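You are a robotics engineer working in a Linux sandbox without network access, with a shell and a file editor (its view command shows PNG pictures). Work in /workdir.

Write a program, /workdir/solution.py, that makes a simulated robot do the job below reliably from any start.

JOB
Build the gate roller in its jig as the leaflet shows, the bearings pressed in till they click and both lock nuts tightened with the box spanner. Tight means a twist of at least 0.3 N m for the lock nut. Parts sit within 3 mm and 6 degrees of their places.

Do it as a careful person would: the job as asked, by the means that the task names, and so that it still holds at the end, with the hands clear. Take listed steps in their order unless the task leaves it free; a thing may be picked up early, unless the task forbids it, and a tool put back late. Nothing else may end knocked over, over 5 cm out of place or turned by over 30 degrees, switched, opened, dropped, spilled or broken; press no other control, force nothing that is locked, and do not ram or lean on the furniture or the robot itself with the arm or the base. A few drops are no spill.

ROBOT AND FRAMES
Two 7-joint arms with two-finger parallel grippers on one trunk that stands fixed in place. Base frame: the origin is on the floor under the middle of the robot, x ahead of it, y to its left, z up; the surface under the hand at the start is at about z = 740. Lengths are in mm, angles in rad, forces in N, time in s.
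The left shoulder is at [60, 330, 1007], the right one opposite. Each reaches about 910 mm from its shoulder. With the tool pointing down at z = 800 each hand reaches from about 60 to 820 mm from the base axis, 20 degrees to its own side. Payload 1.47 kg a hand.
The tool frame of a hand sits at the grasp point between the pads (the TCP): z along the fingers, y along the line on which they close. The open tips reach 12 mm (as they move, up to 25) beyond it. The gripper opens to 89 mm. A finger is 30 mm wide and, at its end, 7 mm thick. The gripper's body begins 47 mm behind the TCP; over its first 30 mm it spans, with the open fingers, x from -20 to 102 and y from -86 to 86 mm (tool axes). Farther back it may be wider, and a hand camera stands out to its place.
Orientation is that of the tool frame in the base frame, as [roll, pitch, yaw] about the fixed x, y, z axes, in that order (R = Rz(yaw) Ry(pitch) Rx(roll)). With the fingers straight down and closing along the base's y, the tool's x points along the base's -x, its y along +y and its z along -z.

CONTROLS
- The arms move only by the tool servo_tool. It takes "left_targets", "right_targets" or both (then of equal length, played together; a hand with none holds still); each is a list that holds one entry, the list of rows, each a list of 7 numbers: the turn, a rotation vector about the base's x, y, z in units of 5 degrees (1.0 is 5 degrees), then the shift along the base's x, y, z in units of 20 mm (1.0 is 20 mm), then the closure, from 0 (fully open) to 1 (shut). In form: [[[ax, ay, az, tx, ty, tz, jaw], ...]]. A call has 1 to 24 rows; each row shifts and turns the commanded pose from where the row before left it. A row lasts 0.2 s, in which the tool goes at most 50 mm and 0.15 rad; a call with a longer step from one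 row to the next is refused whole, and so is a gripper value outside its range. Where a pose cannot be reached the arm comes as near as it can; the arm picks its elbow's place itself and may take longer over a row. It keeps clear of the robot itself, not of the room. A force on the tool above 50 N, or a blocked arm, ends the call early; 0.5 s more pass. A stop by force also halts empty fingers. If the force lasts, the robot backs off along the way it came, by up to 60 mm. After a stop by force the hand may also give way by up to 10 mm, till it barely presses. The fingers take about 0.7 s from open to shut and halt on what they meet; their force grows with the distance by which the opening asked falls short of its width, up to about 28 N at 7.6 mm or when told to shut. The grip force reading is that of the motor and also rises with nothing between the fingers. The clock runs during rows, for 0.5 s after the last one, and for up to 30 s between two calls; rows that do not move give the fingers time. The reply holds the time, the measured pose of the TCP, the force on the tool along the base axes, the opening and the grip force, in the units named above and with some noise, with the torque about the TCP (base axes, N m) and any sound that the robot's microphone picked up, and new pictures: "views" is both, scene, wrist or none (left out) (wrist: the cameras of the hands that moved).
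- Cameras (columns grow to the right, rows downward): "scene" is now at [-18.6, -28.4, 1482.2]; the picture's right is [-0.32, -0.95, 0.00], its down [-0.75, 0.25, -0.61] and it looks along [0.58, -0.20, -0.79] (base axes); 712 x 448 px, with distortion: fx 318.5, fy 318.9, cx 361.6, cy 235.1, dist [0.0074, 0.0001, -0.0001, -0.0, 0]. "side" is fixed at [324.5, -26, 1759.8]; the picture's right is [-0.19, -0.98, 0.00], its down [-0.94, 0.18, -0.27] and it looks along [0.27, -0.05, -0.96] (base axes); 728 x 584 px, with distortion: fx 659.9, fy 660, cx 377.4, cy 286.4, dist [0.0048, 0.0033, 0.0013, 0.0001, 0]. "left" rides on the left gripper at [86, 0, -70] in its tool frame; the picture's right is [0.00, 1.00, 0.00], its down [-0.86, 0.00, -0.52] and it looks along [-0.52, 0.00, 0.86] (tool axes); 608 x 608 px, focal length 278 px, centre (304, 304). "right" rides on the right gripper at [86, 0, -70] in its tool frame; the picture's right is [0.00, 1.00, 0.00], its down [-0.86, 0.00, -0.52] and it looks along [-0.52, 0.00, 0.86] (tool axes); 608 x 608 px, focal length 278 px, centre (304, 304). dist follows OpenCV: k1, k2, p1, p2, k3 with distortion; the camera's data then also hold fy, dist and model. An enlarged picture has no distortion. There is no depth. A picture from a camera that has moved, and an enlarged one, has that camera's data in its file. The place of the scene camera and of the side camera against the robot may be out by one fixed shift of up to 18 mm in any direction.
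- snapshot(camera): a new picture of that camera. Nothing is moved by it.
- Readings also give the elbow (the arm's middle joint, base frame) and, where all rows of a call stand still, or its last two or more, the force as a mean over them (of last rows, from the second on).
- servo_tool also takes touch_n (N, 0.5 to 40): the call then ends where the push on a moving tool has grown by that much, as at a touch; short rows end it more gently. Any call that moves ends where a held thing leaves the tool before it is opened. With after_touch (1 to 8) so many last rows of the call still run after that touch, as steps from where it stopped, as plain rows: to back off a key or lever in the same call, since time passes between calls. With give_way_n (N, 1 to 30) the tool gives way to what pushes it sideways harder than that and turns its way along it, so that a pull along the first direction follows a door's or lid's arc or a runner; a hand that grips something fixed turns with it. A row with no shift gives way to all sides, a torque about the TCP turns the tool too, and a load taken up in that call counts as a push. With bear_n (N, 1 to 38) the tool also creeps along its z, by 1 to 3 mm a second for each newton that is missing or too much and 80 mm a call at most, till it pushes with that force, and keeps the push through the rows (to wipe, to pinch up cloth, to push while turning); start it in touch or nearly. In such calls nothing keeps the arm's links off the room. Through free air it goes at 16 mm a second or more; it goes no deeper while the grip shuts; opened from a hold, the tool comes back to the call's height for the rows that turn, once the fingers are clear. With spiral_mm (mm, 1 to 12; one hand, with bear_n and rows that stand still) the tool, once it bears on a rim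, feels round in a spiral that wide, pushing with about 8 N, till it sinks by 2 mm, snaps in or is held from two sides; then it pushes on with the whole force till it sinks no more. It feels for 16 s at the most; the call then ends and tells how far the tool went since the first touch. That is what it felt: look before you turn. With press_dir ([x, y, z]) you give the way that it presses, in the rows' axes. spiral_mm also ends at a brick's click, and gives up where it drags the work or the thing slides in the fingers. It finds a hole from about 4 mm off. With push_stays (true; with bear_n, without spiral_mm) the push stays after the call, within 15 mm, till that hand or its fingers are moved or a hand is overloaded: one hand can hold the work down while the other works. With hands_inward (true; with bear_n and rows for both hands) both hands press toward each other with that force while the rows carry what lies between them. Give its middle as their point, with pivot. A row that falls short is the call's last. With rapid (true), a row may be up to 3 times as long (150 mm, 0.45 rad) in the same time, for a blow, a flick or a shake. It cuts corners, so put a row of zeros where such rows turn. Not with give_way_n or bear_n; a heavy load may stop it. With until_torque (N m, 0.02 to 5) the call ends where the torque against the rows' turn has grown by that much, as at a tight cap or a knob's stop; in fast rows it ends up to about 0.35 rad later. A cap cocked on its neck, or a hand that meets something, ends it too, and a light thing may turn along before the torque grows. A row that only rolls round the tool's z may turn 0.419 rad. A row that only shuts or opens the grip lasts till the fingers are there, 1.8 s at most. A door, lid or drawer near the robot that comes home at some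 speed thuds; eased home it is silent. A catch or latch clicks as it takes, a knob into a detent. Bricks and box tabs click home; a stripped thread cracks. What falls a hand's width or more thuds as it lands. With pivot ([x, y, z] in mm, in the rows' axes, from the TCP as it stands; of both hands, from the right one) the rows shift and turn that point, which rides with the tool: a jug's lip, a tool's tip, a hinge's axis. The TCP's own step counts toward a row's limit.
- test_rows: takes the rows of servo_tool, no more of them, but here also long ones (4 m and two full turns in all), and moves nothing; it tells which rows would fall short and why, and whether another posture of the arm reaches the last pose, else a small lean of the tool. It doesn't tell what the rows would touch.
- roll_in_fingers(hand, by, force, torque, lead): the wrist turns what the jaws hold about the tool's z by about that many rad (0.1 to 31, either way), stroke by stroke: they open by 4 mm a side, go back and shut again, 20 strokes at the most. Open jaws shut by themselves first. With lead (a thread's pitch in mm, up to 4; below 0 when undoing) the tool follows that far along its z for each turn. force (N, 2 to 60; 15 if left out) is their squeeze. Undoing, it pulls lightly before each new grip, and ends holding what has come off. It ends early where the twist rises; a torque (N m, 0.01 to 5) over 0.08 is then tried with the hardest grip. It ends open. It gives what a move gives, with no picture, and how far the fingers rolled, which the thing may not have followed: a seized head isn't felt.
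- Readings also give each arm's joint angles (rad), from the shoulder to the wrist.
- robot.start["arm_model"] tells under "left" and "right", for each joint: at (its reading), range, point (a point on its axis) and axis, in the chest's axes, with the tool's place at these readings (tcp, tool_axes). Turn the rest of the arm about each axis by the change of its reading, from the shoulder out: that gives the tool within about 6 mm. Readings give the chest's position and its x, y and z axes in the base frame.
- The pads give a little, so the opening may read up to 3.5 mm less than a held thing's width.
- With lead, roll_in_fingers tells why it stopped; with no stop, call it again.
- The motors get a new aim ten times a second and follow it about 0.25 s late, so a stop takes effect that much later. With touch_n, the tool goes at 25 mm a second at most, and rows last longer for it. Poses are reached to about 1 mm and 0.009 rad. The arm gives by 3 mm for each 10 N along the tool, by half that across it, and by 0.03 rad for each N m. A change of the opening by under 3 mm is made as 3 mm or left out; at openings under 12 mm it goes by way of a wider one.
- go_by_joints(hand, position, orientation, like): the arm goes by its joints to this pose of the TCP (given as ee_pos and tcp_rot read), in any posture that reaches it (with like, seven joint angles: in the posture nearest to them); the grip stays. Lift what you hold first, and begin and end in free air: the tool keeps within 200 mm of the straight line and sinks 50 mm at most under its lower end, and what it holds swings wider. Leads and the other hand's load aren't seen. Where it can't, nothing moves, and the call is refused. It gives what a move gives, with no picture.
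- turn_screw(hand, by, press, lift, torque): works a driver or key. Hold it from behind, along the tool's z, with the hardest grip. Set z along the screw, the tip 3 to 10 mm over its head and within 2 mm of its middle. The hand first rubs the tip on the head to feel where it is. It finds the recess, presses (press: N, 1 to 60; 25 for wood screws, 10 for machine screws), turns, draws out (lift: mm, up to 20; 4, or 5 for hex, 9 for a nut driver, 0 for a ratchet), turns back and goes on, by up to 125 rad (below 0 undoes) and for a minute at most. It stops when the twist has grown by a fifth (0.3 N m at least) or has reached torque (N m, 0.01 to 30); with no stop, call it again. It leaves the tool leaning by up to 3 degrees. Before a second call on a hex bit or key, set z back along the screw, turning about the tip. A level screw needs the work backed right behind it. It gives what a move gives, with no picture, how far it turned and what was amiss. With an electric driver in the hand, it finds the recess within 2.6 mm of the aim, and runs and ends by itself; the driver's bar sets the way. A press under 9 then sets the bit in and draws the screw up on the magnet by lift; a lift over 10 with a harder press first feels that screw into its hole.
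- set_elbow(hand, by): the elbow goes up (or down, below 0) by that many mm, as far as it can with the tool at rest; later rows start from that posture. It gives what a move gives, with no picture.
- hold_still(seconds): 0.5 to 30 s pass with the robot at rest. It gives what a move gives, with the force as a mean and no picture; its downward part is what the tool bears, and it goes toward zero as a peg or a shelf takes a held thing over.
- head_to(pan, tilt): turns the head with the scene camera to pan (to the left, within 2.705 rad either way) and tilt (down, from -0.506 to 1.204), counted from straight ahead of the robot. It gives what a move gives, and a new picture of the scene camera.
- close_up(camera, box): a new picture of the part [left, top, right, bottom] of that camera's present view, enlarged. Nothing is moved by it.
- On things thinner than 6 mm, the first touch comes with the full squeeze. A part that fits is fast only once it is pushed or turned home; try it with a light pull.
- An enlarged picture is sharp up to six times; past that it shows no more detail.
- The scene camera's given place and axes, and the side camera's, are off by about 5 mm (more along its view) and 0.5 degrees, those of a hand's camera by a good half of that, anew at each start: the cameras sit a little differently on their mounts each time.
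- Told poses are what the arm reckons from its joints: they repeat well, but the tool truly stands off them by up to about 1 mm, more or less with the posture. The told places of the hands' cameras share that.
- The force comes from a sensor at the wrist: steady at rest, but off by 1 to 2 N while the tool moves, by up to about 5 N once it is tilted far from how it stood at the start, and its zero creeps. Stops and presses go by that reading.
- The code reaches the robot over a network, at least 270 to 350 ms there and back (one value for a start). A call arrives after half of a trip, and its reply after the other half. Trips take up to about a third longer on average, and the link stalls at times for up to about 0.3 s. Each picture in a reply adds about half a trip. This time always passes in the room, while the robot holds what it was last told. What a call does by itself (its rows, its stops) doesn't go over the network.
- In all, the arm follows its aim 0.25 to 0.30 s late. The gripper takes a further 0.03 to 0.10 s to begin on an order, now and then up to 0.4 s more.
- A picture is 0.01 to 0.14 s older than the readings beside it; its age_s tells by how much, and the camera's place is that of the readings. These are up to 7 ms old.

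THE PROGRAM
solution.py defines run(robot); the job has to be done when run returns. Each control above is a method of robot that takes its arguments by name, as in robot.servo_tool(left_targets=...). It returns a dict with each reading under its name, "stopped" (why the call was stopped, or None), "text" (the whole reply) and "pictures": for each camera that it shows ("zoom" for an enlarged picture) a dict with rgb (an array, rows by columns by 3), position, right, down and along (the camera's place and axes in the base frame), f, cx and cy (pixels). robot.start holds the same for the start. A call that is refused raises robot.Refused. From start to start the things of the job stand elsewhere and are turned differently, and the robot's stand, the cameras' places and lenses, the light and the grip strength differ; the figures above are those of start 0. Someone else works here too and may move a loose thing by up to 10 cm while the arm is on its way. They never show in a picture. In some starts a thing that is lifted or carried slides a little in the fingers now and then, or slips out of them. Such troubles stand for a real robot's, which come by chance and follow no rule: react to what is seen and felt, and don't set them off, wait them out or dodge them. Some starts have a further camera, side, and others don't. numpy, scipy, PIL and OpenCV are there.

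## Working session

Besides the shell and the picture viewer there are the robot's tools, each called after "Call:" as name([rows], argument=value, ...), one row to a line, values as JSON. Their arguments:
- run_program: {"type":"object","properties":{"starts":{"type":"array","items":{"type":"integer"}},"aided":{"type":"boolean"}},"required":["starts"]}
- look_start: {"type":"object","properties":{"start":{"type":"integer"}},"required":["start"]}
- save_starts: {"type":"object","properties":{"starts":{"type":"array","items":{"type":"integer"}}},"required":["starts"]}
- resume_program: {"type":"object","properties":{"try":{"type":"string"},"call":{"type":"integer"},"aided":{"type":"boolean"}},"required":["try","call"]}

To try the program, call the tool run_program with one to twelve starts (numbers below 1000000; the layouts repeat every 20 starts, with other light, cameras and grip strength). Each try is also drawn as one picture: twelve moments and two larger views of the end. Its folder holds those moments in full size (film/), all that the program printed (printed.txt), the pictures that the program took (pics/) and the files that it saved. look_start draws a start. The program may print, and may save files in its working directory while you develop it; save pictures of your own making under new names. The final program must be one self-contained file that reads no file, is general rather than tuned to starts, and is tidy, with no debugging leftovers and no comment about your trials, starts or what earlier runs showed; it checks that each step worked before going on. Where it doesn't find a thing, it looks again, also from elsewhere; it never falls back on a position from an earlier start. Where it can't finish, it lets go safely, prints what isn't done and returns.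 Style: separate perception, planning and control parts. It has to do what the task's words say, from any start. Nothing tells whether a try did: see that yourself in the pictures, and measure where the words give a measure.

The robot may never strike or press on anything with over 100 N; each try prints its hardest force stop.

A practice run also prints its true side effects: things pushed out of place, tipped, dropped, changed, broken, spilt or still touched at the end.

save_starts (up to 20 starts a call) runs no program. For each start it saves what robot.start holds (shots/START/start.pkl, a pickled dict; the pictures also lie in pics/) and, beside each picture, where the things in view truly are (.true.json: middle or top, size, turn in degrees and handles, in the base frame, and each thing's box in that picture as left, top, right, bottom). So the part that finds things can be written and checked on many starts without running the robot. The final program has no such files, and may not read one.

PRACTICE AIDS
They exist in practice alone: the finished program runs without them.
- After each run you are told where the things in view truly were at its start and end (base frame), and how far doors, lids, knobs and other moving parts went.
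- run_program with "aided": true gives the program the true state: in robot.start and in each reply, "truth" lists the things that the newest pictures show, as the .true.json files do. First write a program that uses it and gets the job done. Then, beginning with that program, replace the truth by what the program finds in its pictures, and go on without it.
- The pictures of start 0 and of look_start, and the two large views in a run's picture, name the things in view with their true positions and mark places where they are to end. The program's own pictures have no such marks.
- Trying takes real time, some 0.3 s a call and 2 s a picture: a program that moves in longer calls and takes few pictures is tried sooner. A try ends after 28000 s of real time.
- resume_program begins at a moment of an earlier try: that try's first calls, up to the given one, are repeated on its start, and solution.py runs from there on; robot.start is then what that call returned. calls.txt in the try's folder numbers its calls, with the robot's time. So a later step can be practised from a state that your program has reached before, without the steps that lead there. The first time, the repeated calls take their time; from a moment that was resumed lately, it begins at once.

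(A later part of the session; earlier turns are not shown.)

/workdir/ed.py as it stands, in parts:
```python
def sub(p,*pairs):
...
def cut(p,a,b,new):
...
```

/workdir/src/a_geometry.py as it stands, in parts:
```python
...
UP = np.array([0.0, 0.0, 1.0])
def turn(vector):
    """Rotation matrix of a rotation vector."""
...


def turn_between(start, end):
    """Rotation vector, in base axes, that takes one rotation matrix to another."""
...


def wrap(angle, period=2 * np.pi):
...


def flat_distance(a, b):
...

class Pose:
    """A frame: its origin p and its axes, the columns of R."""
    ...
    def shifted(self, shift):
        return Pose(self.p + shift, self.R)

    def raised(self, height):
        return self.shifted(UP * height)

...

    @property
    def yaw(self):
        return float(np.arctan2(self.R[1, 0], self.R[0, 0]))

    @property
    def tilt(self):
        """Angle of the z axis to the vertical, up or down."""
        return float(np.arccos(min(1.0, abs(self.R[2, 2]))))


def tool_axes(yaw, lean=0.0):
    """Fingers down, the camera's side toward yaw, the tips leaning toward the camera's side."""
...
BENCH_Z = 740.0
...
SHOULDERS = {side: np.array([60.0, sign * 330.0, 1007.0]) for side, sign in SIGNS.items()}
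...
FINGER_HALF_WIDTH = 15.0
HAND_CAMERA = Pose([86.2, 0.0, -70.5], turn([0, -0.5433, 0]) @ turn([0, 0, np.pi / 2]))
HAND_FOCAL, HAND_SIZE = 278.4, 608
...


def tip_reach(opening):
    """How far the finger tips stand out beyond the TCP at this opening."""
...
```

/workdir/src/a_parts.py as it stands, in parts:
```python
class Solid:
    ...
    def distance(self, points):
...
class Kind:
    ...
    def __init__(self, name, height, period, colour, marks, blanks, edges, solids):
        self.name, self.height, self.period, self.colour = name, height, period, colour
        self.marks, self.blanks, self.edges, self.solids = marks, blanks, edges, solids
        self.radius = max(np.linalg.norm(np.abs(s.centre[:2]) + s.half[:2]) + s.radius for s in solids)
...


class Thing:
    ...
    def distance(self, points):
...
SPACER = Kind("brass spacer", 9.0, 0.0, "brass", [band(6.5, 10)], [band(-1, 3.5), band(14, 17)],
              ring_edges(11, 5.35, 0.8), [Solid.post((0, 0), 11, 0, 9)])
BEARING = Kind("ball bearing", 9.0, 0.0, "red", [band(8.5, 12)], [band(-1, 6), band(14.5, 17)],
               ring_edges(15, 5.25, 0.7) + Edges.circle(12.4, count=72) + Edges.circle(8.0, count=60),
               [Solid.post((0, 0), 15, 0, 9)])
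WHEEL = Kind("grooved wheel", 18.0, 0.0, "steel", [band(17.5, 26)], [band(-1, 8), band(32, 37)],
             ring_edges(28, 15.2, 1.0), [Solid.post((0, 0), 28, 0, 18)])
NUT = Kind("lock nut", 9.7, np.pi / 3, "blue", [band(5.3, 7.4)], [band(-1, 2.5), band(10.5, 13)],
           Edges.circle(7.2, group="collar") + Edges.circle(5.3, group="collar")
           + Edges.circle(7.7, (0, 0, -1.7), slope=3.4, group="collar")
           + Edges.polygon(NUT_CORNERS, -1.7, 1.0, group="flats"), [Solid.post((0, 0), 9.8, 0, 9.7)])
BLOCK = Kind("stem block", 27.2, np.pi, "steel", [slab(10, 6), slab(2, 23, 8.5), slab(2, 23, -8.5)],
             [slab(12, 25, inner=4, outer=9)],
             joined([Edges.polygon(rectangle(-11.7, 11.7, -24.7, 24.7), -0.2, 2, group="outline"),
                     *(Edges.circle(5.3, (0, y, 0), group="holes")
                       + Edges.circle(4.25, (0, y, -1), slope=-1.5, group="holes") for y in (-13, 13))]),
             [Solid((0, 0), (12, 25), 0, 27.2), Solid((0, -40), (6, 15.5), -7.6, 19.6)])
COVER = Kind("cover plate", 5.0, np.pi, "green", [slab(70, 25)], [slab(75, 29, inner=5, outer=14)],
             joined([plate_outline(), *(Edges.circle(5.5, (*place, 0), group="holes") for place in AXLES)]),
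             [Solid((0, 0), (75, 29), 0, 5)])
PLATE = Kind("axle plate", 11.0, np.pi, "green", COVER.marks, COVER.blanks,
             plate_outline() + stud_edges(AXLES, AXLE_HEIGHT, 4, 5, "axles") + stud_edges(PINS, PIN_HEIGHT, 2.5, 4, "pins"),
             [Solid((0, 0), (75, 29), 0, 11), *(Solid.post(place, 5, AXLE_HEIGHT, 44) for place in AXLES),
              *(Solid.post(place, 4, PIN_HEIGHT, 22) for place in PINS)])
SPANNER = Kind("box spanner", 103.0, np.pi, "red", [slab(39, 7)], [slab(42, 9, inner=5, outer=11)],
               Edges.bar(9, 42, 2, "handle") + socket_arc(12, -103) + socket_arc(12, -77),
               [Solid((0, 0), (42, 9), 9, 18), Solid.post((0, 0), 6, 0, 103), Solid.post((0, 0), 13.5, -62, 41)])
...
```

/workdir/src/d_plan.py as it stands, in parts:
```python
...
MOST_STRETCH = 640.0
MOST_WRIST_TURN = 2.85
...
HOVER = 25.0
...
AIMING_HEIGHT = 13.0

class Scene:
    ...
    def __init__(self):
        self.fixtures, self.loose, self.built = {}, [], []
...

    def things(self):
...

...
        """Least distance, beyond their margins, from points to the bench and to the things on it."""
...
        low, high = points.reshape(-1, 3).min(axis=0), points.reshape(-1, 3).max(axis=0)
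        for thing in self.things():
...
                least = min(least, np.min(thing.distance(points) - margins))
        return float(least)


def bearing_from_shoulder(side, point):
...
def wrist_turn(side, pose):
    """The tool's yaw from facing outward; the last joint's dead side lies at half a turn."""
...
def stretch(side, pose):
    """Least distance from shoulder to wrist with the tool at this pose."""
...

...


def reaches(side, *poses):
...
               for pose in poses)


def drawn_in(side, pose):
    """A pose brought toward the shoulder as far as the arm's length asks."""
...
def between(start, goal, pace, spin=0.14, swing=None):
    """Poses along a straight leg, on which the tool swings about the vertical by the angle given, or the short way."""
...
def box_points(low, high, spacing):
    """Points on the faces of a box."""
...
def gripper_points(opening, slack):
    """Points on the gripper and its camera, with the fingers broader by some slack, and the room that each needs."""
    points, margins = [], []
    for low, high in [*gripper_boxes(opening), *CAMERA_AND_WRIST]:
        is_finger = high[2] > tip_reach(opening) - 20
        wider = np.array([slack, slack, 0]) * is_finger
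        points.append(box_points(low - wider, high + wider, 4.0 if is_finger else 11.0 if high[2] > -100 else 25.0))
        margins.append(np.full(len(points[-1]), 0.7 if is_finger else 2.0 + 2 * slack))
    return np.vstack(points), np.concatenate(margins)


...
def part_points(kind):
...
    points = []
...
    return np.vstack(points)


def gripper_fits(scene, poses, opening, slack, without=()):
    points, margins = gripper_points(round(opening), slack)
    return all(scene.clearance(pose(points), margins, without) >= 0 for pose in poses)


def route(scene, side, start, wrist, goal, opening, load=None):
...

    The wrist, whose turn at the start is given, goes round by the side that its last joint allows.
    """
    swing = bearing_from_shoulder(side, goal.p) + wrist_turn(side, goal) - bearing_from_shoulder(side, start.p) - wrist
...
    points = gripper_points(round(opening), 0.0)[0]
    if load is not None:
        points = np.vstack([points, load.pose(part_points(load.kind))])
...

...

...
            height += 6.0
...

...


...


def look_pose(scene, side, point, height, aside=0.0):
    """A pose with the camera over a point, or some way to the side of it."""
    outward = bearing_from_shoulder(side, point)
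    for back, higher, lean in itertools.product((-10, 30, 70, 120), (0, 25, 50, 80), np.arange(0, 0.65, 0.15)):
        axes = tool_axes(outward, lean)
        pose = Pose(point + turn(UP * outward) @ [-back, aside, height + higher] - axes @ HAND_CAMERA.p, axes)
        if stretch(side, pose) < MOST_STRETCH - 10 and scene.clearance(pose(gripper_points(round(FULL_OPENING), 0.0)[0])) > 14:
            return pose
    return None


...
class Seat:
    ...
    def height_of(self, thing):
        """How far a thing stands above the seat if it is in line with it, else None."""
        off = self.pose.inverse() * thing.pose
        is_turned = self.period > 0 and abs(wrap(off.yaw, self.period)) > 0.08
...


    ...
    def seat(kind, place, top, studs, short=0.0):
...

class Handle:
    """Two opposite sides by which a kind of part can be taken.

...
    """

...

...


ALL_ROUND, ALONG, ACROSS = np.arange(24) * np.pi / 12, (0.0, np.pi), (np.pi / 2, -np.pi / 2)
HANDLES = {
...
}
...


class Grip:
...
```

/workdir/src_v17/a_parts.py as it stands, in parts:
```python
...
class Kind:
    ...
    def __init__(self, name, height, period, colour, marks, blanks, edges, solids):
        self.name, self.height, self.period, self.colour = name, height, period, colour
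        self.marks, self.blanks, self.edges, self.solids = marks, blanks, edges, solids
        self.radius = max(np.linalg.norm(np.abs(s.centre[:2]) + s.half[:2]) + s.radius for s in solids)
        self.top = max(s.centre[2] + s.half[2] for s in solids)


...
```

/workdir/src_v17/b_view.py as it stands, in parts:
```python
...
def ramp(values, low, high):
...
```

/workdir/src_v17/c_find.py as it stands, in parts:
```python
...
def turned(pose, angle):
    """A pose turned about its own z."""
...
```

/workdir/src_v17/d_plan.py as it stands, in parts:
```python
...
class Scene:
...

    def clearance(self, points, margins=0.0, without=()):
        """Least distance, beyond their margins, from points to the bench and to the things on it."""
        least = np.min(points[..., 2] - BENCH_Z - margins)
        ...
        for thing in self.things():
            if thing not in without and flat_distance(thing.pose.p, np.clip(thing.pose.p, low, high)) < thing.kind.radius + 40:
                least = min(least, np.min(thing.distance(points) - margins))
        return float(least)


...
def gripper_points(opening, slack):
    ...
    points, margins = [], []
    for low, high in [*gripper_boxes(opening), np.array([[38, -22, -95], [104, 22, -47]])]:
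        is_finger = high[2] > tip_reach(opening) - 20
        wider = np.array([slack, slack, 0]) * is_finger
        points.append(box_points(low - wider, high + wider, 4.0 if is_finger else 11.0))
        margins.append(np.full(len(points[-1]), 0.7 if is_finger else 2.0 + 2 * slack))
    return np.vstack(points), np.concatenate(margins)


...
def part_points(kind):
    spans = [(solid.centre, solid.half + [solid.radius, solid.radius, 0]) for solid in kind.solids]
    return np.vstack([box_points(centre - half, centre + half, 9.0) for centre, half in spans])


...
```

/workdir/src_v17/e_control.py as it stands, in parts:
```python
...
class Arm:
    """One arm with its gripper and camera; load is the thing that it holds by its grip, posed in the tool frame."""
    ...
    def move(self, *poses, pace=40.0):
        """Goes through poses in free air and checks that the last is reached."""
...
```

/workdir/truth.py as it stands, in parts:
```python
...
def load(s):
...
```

View /workdir/v/m.png

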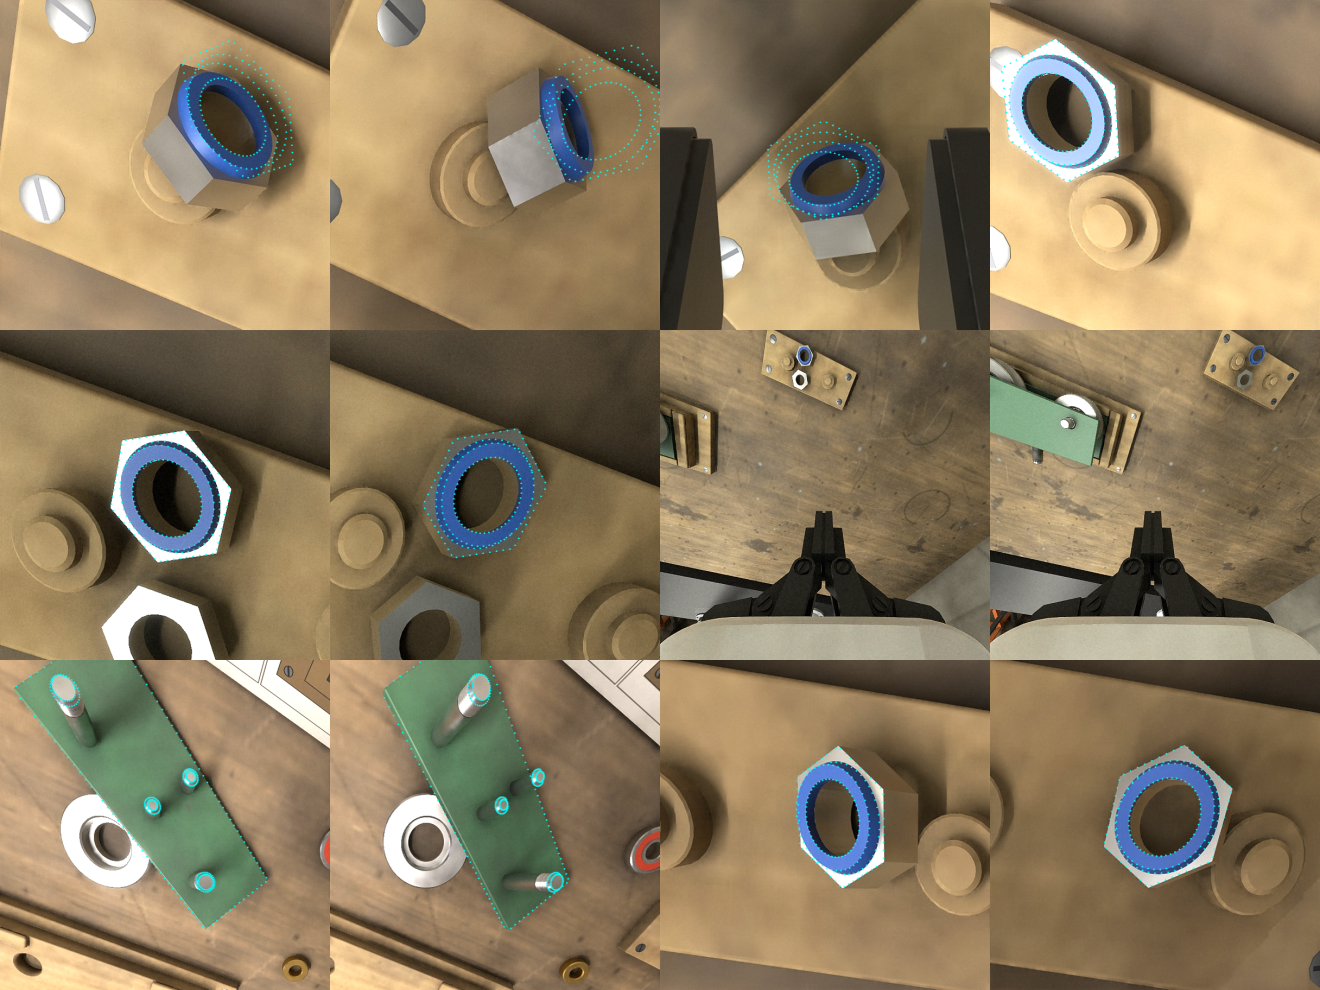

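```bash
cd /workdir && cp -r src src_v17
python3 - <<'E'
from ed import *
cut('d_plan.py','class Handle:',None,'''class Handle:
    """Two opposite sides by which a kind of part can be taken.

    middle: the point midway between them; half: half the breadth and height of the patch that a finger bears on;
    yaws: the ways the hand may face; depths, slides: how far beyond and beside the middle the finger tips may end.
    """

    def __init__(self, width, middle, half, yaws, depths, slides=(0,), play=12.0, cost=0.0):
        self.width, self.middle, self.yaws, self.depths = width, np.array(middle, float), yaws, depths
        self.slides, self.play, self.cost = sorted({*slides, *np.negative(slides)}), play, cost
        self.patch = np.array([[x * half[0], 0, z * half[1]] for x in np.linspace(-1, 1, 5) for z in np.linspace(-1, 1, 9)])

    def bearing_share(self, lean, depth, slide):
        """How much of the patch lies well inside a finger's pad."""
        across, _, along = (self.patch @ tool_axes(0, lean)).T
        return float(ramp(np.minimum(depth - along, FINGER_HALF_WIDTH - np.abs(across - slide)), 0, 2).mean())


ALL_ROUND, ALONG, ACROSS = np.arange(24) * np.pi / 12, (0.0, np.pi), (np.pi / 2, -np.pi / 2)
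HANDLES = {
    SPACER: [Handle(22, (0, 0, -4.5), (0, 3.7), ALL_ROUND, (6, 3.2, 2, 0.8, -0.3), (0, 5, 9, 12))],
    BEARING: [Handle(30, (0, 0, -4.5), (0, 3.7), ALL_ROUND, (6, 3.2, 2, 0.8, -0.3), (0, 5, 9, 12))],
    WHEEL: [Handle(56, (0, 0, -9), (0, 8), ALL_ROUND, (7.7, 6.5, 5, 3, 0), (0, 4, 8))],
    NUT: [Handle(17, (0, 0, -5.7), (4.9, 4), ALL_ROUND[::4], (3, 2, 1, 0), (0, 5, 9, 11, 13), 9.0),
          Handle(19.6, (0, 0, -5.7), (0, 4), ALL_ROUND[2::4], (4.5, 3, 2, 1, 0), (0, 5, 9, 11, 13), 9.0, cost=2.5)],
    BLOCK: [Handle(24, (0, -3, -7), (13, 7), ACROSS, (7, 3, 0.7, -1)),
            Handle(50, (0, 0, -3.5), (12, 3.5), ALONG, (3, 1.5, 0), (0, 3), cost=2.0),
            Handle(80.5, (0, -15.3, -13.6), (4, 4), ALONG, (7, 5, 3), (0, 5, 9), 8.0, cost=4.0)],
    PLATE: [Handle(8, (0, -3, 11), (13, 9), ACROSS, (8, 5, 2, -1, -4), play=16.0),
            Handle(34, (0, -3, 11), (0, 9), ALONG, (8, 5, 2, -1), (0, 5), cost=3.0),
            Handle(58, (0, 0, -2.5), (13, 2.5), ALONG, (6.5, 5, 3.5, 1.7), (0, 4), cost=4.0)],
    COVER: [Handle(58, (0, 0, -2.5), (13, 2.5), ALONG, (6.5, 5, 3.5, 1.7, 0), (0, 4, 8))],
    SPANNER: [Handle(18, (0, 0, 0), (13, 0), ALONG, (17, 7), play=20.0),
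              Handle(12, (0, 0, -42), (0, 12), ACROSS, (5, 2.5, 0, -2), (0, 5, 9), 16.0, cost=2.0)],
}
LEANS = (0.05, -0.05, *np.arange(-31, 32) / 10)
# How far a part may be tilted when it is let go on the bench, and still come to rest upright.
RIGHTS_ITSELF = {SPACER: 0.6, BEARING: 0.6, WHEEL: 0.6, COVER: 0.6, NUT: 0.35, PLATE: 0.35, BLOCK: 0.2, SPANNER: 0.0}


class Grip:
    """An arm's hold on a part: the tool's pose in the part's frame, and where the part is to go."""

    def __init__(self, side, handle, tool, lean, cost):
        self.side, self.handle, self.tool, self.lean, self.cost = side, handle, tool, lean, cost
        self.opening, self.goal = handle.width + handle.play, None

    @property
    def is_square(self):
        """Whether the wrist turns the part about its own axis, by its best handle."""
        return self.lean == 0 and self.handle.cost == 0 and flat_distance(self.tool.p, self.handle.middle) < 0.1


def awkwardness(side, pose):
    """Low for a hand that faces outward, leans little, and least of all inward or sideways."""
    outward, sideways, _ = turn(-UP * bearing_from_shoulder(side, pose.p)) @ pose.R[:, 2]
    return 0.15 * wrist_turn(side, pose) ** 2 + 2.5 * pose.tilt + 6 * sideways ** 2 + 6 * min(outward, 0) ** 2


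def backed_off(pose, distance):
    """A tool pose moved upward in the plane of the fingers' pads."""
    way = UP - pose.R[:, 1] * pose.R[2, 1]
    return pose.shifted(distance * way / np.linalg.norm(way))


def grips_in_reach(scene, thing, sides, later_cost):
    """All holds on a thing that an arm reaches, the best first; later_cost tells what a lean will cost at the far end."""
    grips = []
    for handle, lean in itertools.product(HANDLES[thing.kind], LEANS):
        if later_cost(lean) == np.inf:
            continue
        tips = [(depth, slide, handle.bearing_share(lean, depth, slide)) for depth in handle.depths for slide in handle.slides]
        for side, yaw in itertools.product(sides, handle.yaws):
            middle = Pose(handle.middle, tool_axes(yaw, lean)) * Pose(-UP * tip_reach(handle.width))
            taking = thing.pose * middle
            if not may_lean(side, taking) or stretch(side, taking) > MOST_STRETCH + 15:
                continue
            cost = (handle.cost + awkwardness(side, taking) + later_cost(lean) + 0.7 * (side != sides[0])
                    + 2.0 * sum(taking.is_near(failed, 20, 0.3) for failed in scene.failed_holds))
            grips += [Grip(side, handle, middle * Pose((slide, 0, depth)), lean, cost + 0.01 * (slide ** 2 - depth) + 4 * (1 - share))
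                      for depth, slide, share in tips if share > 0.25]
    return sorted(grips, key=lambda grip: grip.cost)


def can_take(scene, thing, grip, slack):
    taking = thing.pose * grip.tool
    way_in = [backed_off(taking, distance) for distance in (0, 8, 18, APPROACH)]
    return (gripper_fits(scene, [taking], grip.handle.width, slack, [thing])
            and reaches(grip.side, taking, way_in[-1], taking.raised(HOVER))
            and gripper_fits(scene, way_in, grip.opening, slack))


def same_poses(pose, period):
    """The poses that a part with this period of symmetry may take in a place."""
    return [turned(pose, yaw) for yaw in np.arange(0, 2 * np.pi - 0.01, period or np.pi / 12)]


def grip_for_seat(scene, thing, seat, sides, square=False):
    """The best hold with which an arm can both take a thing and bring it down into a seat, or None."""
    goals, lead_in = same_poses(seat.pose.raised(seat.short), seat.period), seat.depth - seat.short + AIMING_HEIGHT
    grips = grips_in_reach(scene, thing, sides, lambda lean: 2.5 * abs(lean) if abs(lean) < 0.75 else np.inf)
    for slack in (3.0, 1.0):
        best, least = None, np.inf
        for grip in grips:
            if grip.cost >= least - 0.3:
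                break
            if (square and not grip.is_square) or not can_take(scene, thing, grip, slack):
                continue
            for goal in sorted(goals, key=lambda pose: awkwardness(grip.side, pose * grip.tool))[:8]:
                leaving = goal * grip.tool
                cost = grip.cost + awkwardness(grip.side, leaving) - 2.5 * leaving.tilt
                if (cost < least and reaches(grip.side, leaving, leaving.raised(lead_in))
                        and gripper_fits(scene, [leaving, leaving.raised(10)], grip.handle.width + 6, 1.0, [thing])):
                    best, least, grip.goal = grip, cost, goal
        if best is not None:
            return best
    return None


def setting_down(kind, lean):
    """For a part held with this lean to its axis: the cost and the tool's lean of the best way to set it on the bench.

    Upright is best; failing that it goes on its side, from where another hold can right it.
    """
    ways = [(np.inf, 0.0)]
    for attitude, allowance in ((0, RIGHTS_ITSELF[kind]), (np.pi / 2, 0.05), (-np.pi / 2, 0.05), (np.pi, 0.05)):
        wanted = wrap(lean - attitude)
        possible = float(np.clip(wanted, -0.4, np.clip(wanted - allowance, 0.9, MOST_LEAN - 0.01)))
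        if abs(wanted - possible) <= allowance + 1e-6:
            ways.append((12 * abs(attitude) + 2.5 * abs(possible) + 7 * abs(wanted - possible), possible))
    return min(ways)


def grip_for_bench(scene, thing, sides):
    """The best hold with which an arm can take a thing and set it down as nearly upright as may be, or None."""
    grips = grips_in_reach(scene, thing, sides, functools.lru_cache(None)(lambda lean: setting_down(thing.kind, lean)[0]))
    tight = None
    for grip in grips:
        if tight is not None and grip.cost > tight.cost + 2.0:
            break
        if can_take(scene, thing, grip, 0.5):
            tight = tight or grip
            if can_take(scene, thing, grip, 2.5):
                return grip
    return tight


def bench_pose(scene, side, load, opening):
    """A tool pose that sets a load down on a bare part of the bench, within easy reach of both arms; or None."""
    up = load.pose.R[:, 2]
    lean = float(np.arctan2(up[0], -up[2]))
    cost, tool_lean = setting_down(load.kind, lean)
    attitude = turn([0, lean - tool_lean if cost < np.inf else 0, 0])
    levelled = tool_axes(0, lean if cost < np.inf else 0)
    axes = attitude @ turn([np.arcsin(levelled[1] @ up), 0, 0]) @ levelled
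    part = load.pose(part_points(load.kind))
    hand = np.vstack([gripper_points(round(opening), 0.0)[0], part])

    def worth(spot):
        room = min(np.min(thing.distance(spot + UP * 5)) for thing in scene.things()) - np.ptp(part, axis=0).max() / 2
        far = max(flat_distance(spot, shoulder) for shoulder in SHOULDERS.values())
        return 5 * min(room, 60) - abs(flat_distance(spot, SHOULDERS[side]) - 510) - 2 * max(far, 600)

    spots = [np.array([x, y, BENCH_Z]) for x in range(400, 701, 25) for y in range(-300, 301, 25)]
    for spot, swing in itertools.product(sorted(spots, key=worth, reverse=True), (0, 0.5, -0.5)):
        pose = Pose(R=turn(UP * (bearing_from_shoulder(side, spot) + swing)) @ axes)
        pose = pose.shifted(spot - [*pose(part).mean(axis=0)[:2], pose(hand)[:, 2].min()])
        if reaches(side, pose, pose.raised(HOVER)) and scene.clearance(pose(hand), bench=False) > 12:
            return pose
    return None
''')
sub('d_plan.py','''HOVER = 25.0
''','''MOST_LEAN = 1.25
HOVER = 25.0
APPROACH = 30.0
''','''        self.fixtures, self.loose, self.built = {}, [], []
''','''        self.fixtures, self.loose, self.built = {}, [], []
        self.failed_holds = []
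''','''    def clearance(self, points, margins=0.0, without=()):''','''    def clearance(self, points, margins=0.0, without=(), bench=True):''',
'''least = np.min(points[..., 2] - BENCH_Z - margins)
''','''least = np.min(points[..., 2] - BENCH_Z - margins) if bench else np.inf
''','''            if thing not in without and flat_distance(thing.pose.p, np.clip(thing.pose.p, low, high)) < thing.kind.radius + 40:
''','''            if least >= 0 and thing not in without and flat_distance(thing.pose.p, np.clip(thing.pose.p, low, high)) < thing.kind.size + 30:
''','''def reaches(side, *poses):
    return all(stretch(side, pose) <= MOST_STRETCH and abs(wrist_turn(side, pose)) <= MOST_WRIST_TURN for pose in poses)
''','''def may_lean(side, pose):
    """The tool may lean some way in any direction, and far if it points away from the shoulder."""
    x, y, z = pose.R[:, 2]
    is_outward = abs(wrap(np.arctan2(y, x) - bearing_from_shoulder(side, pose.p))) < 0.9
    return -z >= np.cos(MOST_LEAN if is_outward else 0.65)


def reaches(side, *poses):
    return all(stretch(side, pose) <= MOST_STRETCH and abs(wrist_turn(side, pose)) <= MOST_WRIST_TURN and may_lean(side, pose)
               for pose in poses)
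''','''np.array([[38, -22, -95], [104, 22, -47]])]:''','''*CAMERA_AND_WRIST]:''',
'''4.0 if is_finger else 11.0))''','''4.0 if is_finger else 11.0 if high[2] > -100 else 25.0))''')
cut('d_plan.py','''    spans = [(solid.centre''','def gripper_fits','''    """Points on the surface of a kind of part."""
    points = []
    for solid in kind.solids:
        half = solid.half + [solid.radius, solid.radius, 0]
        box = box_points(-half, half, 7.0)
        if solid.radius:
            box[:, :2] /= np.maximum(1, np.linalg.norm(box[:, :2], axis=1, keepdims=True) / solid.radius)
        points.append(solid.centre + box)
    return np.vstack(points)


''')
cut('d_plan.py','def route(','def look_pose','''def route(scene, side, start, wrist, goal, opening, load=None):
    """Poses up, across and down again, no higher than the things on the way ask. A load goes low and slowly.

    The wrist, whose turn at the start is given, goes round by the side that its last joint allows.
    """
    swing = bearing_from_shoulder(side, goal.p) + wrist_turn(side, goal) - bearing_from_shoulder(side, start.p) - wrist
    line = [start, *between(start, goal, 30.0 if load is None else 20.0, 0.13, swing)]
    points = gripper_points(round(opening), 0.0)[0]
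    if load is not None:
        points = np.vstack([points, load.pose(part_points(load.kind))])
    room = np.clip(min(scene.clearance(end(points)) for end in (start, goal)) - 0.5, 8.0, 15.0)

    def at(pose, height):
        return drawn_in(side, pose.raised(height - pose.p[2]))

    def least_height(pose):
        height = pose.p[2] if load is None else min(start.p[2], goal.p[2])
        while height < 1060 and scene.clearance(at(pose, height)(points)) < room:
            height += 6.0
        return height

    heights = [start.p[2], *map(least_height, line[1:-1]), goal.p[2]]
    return [at(pose, min(max(heights[:i + 2]), max(heights[max(0, i - 1):]))) for i, pose in enumerate(line)]


def clear_height(scene, thing):
    """How far a thing has to rise to be well clear of all others."""
    points = thing.pose(part_points(thing.kind))
    return next((rise for rise in np.arange(HOVER, 90, 5.0) if scene.clearance(points + UP * rise, without=[thing]) > 8), 90.0)


''')
sub('d_plan.py','''        is_turned = self.period > 0 and abs(wrap(off.yaw, self.period)) > 0.08
        return off.p[2] if np.hypot(*off.p[:2]) < 4 and off.tilt < 0.08 and not is_turned else None''','''        is_turned = self.period > 0 and abs(wrap(off.yaw, self.period)) > 0.08
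        return off.p[2] if np.hypot(*off.p[:2]) < 4 and off.R[2, 2] > np.cos(0.25) and not is_turned else None''')
sub('a_geometry.py','''    @property
    def yaw(self):''','''    def is_near(self, other, distance, angle):
        return np.linalg.norm(self.p - other.p) <= distance and np.linalg.norm(turn_between(self.R, other.R)) <= angle

    @property
    def yaw(self):''','''HAND_FOCAL, HAND_SIZE = 278.4, 608
''','''HAND_FOCAL, HAND_SIZE = 278.4, 608
CAMERA_AND_WRIST = np.array([[[38, -22, -95], [104, 22, -47]], [[-55, -55, -300], [55, 55, -150]]], float)
''')
sub('a_parts.py','''        self.top = max(s.centre[2] + s.half[2] for s in solids)
''','''        self.size = max(self.radius, height)
''')
E
grep -n "\.top\b" src/*.py
```

```text
(no output)
```

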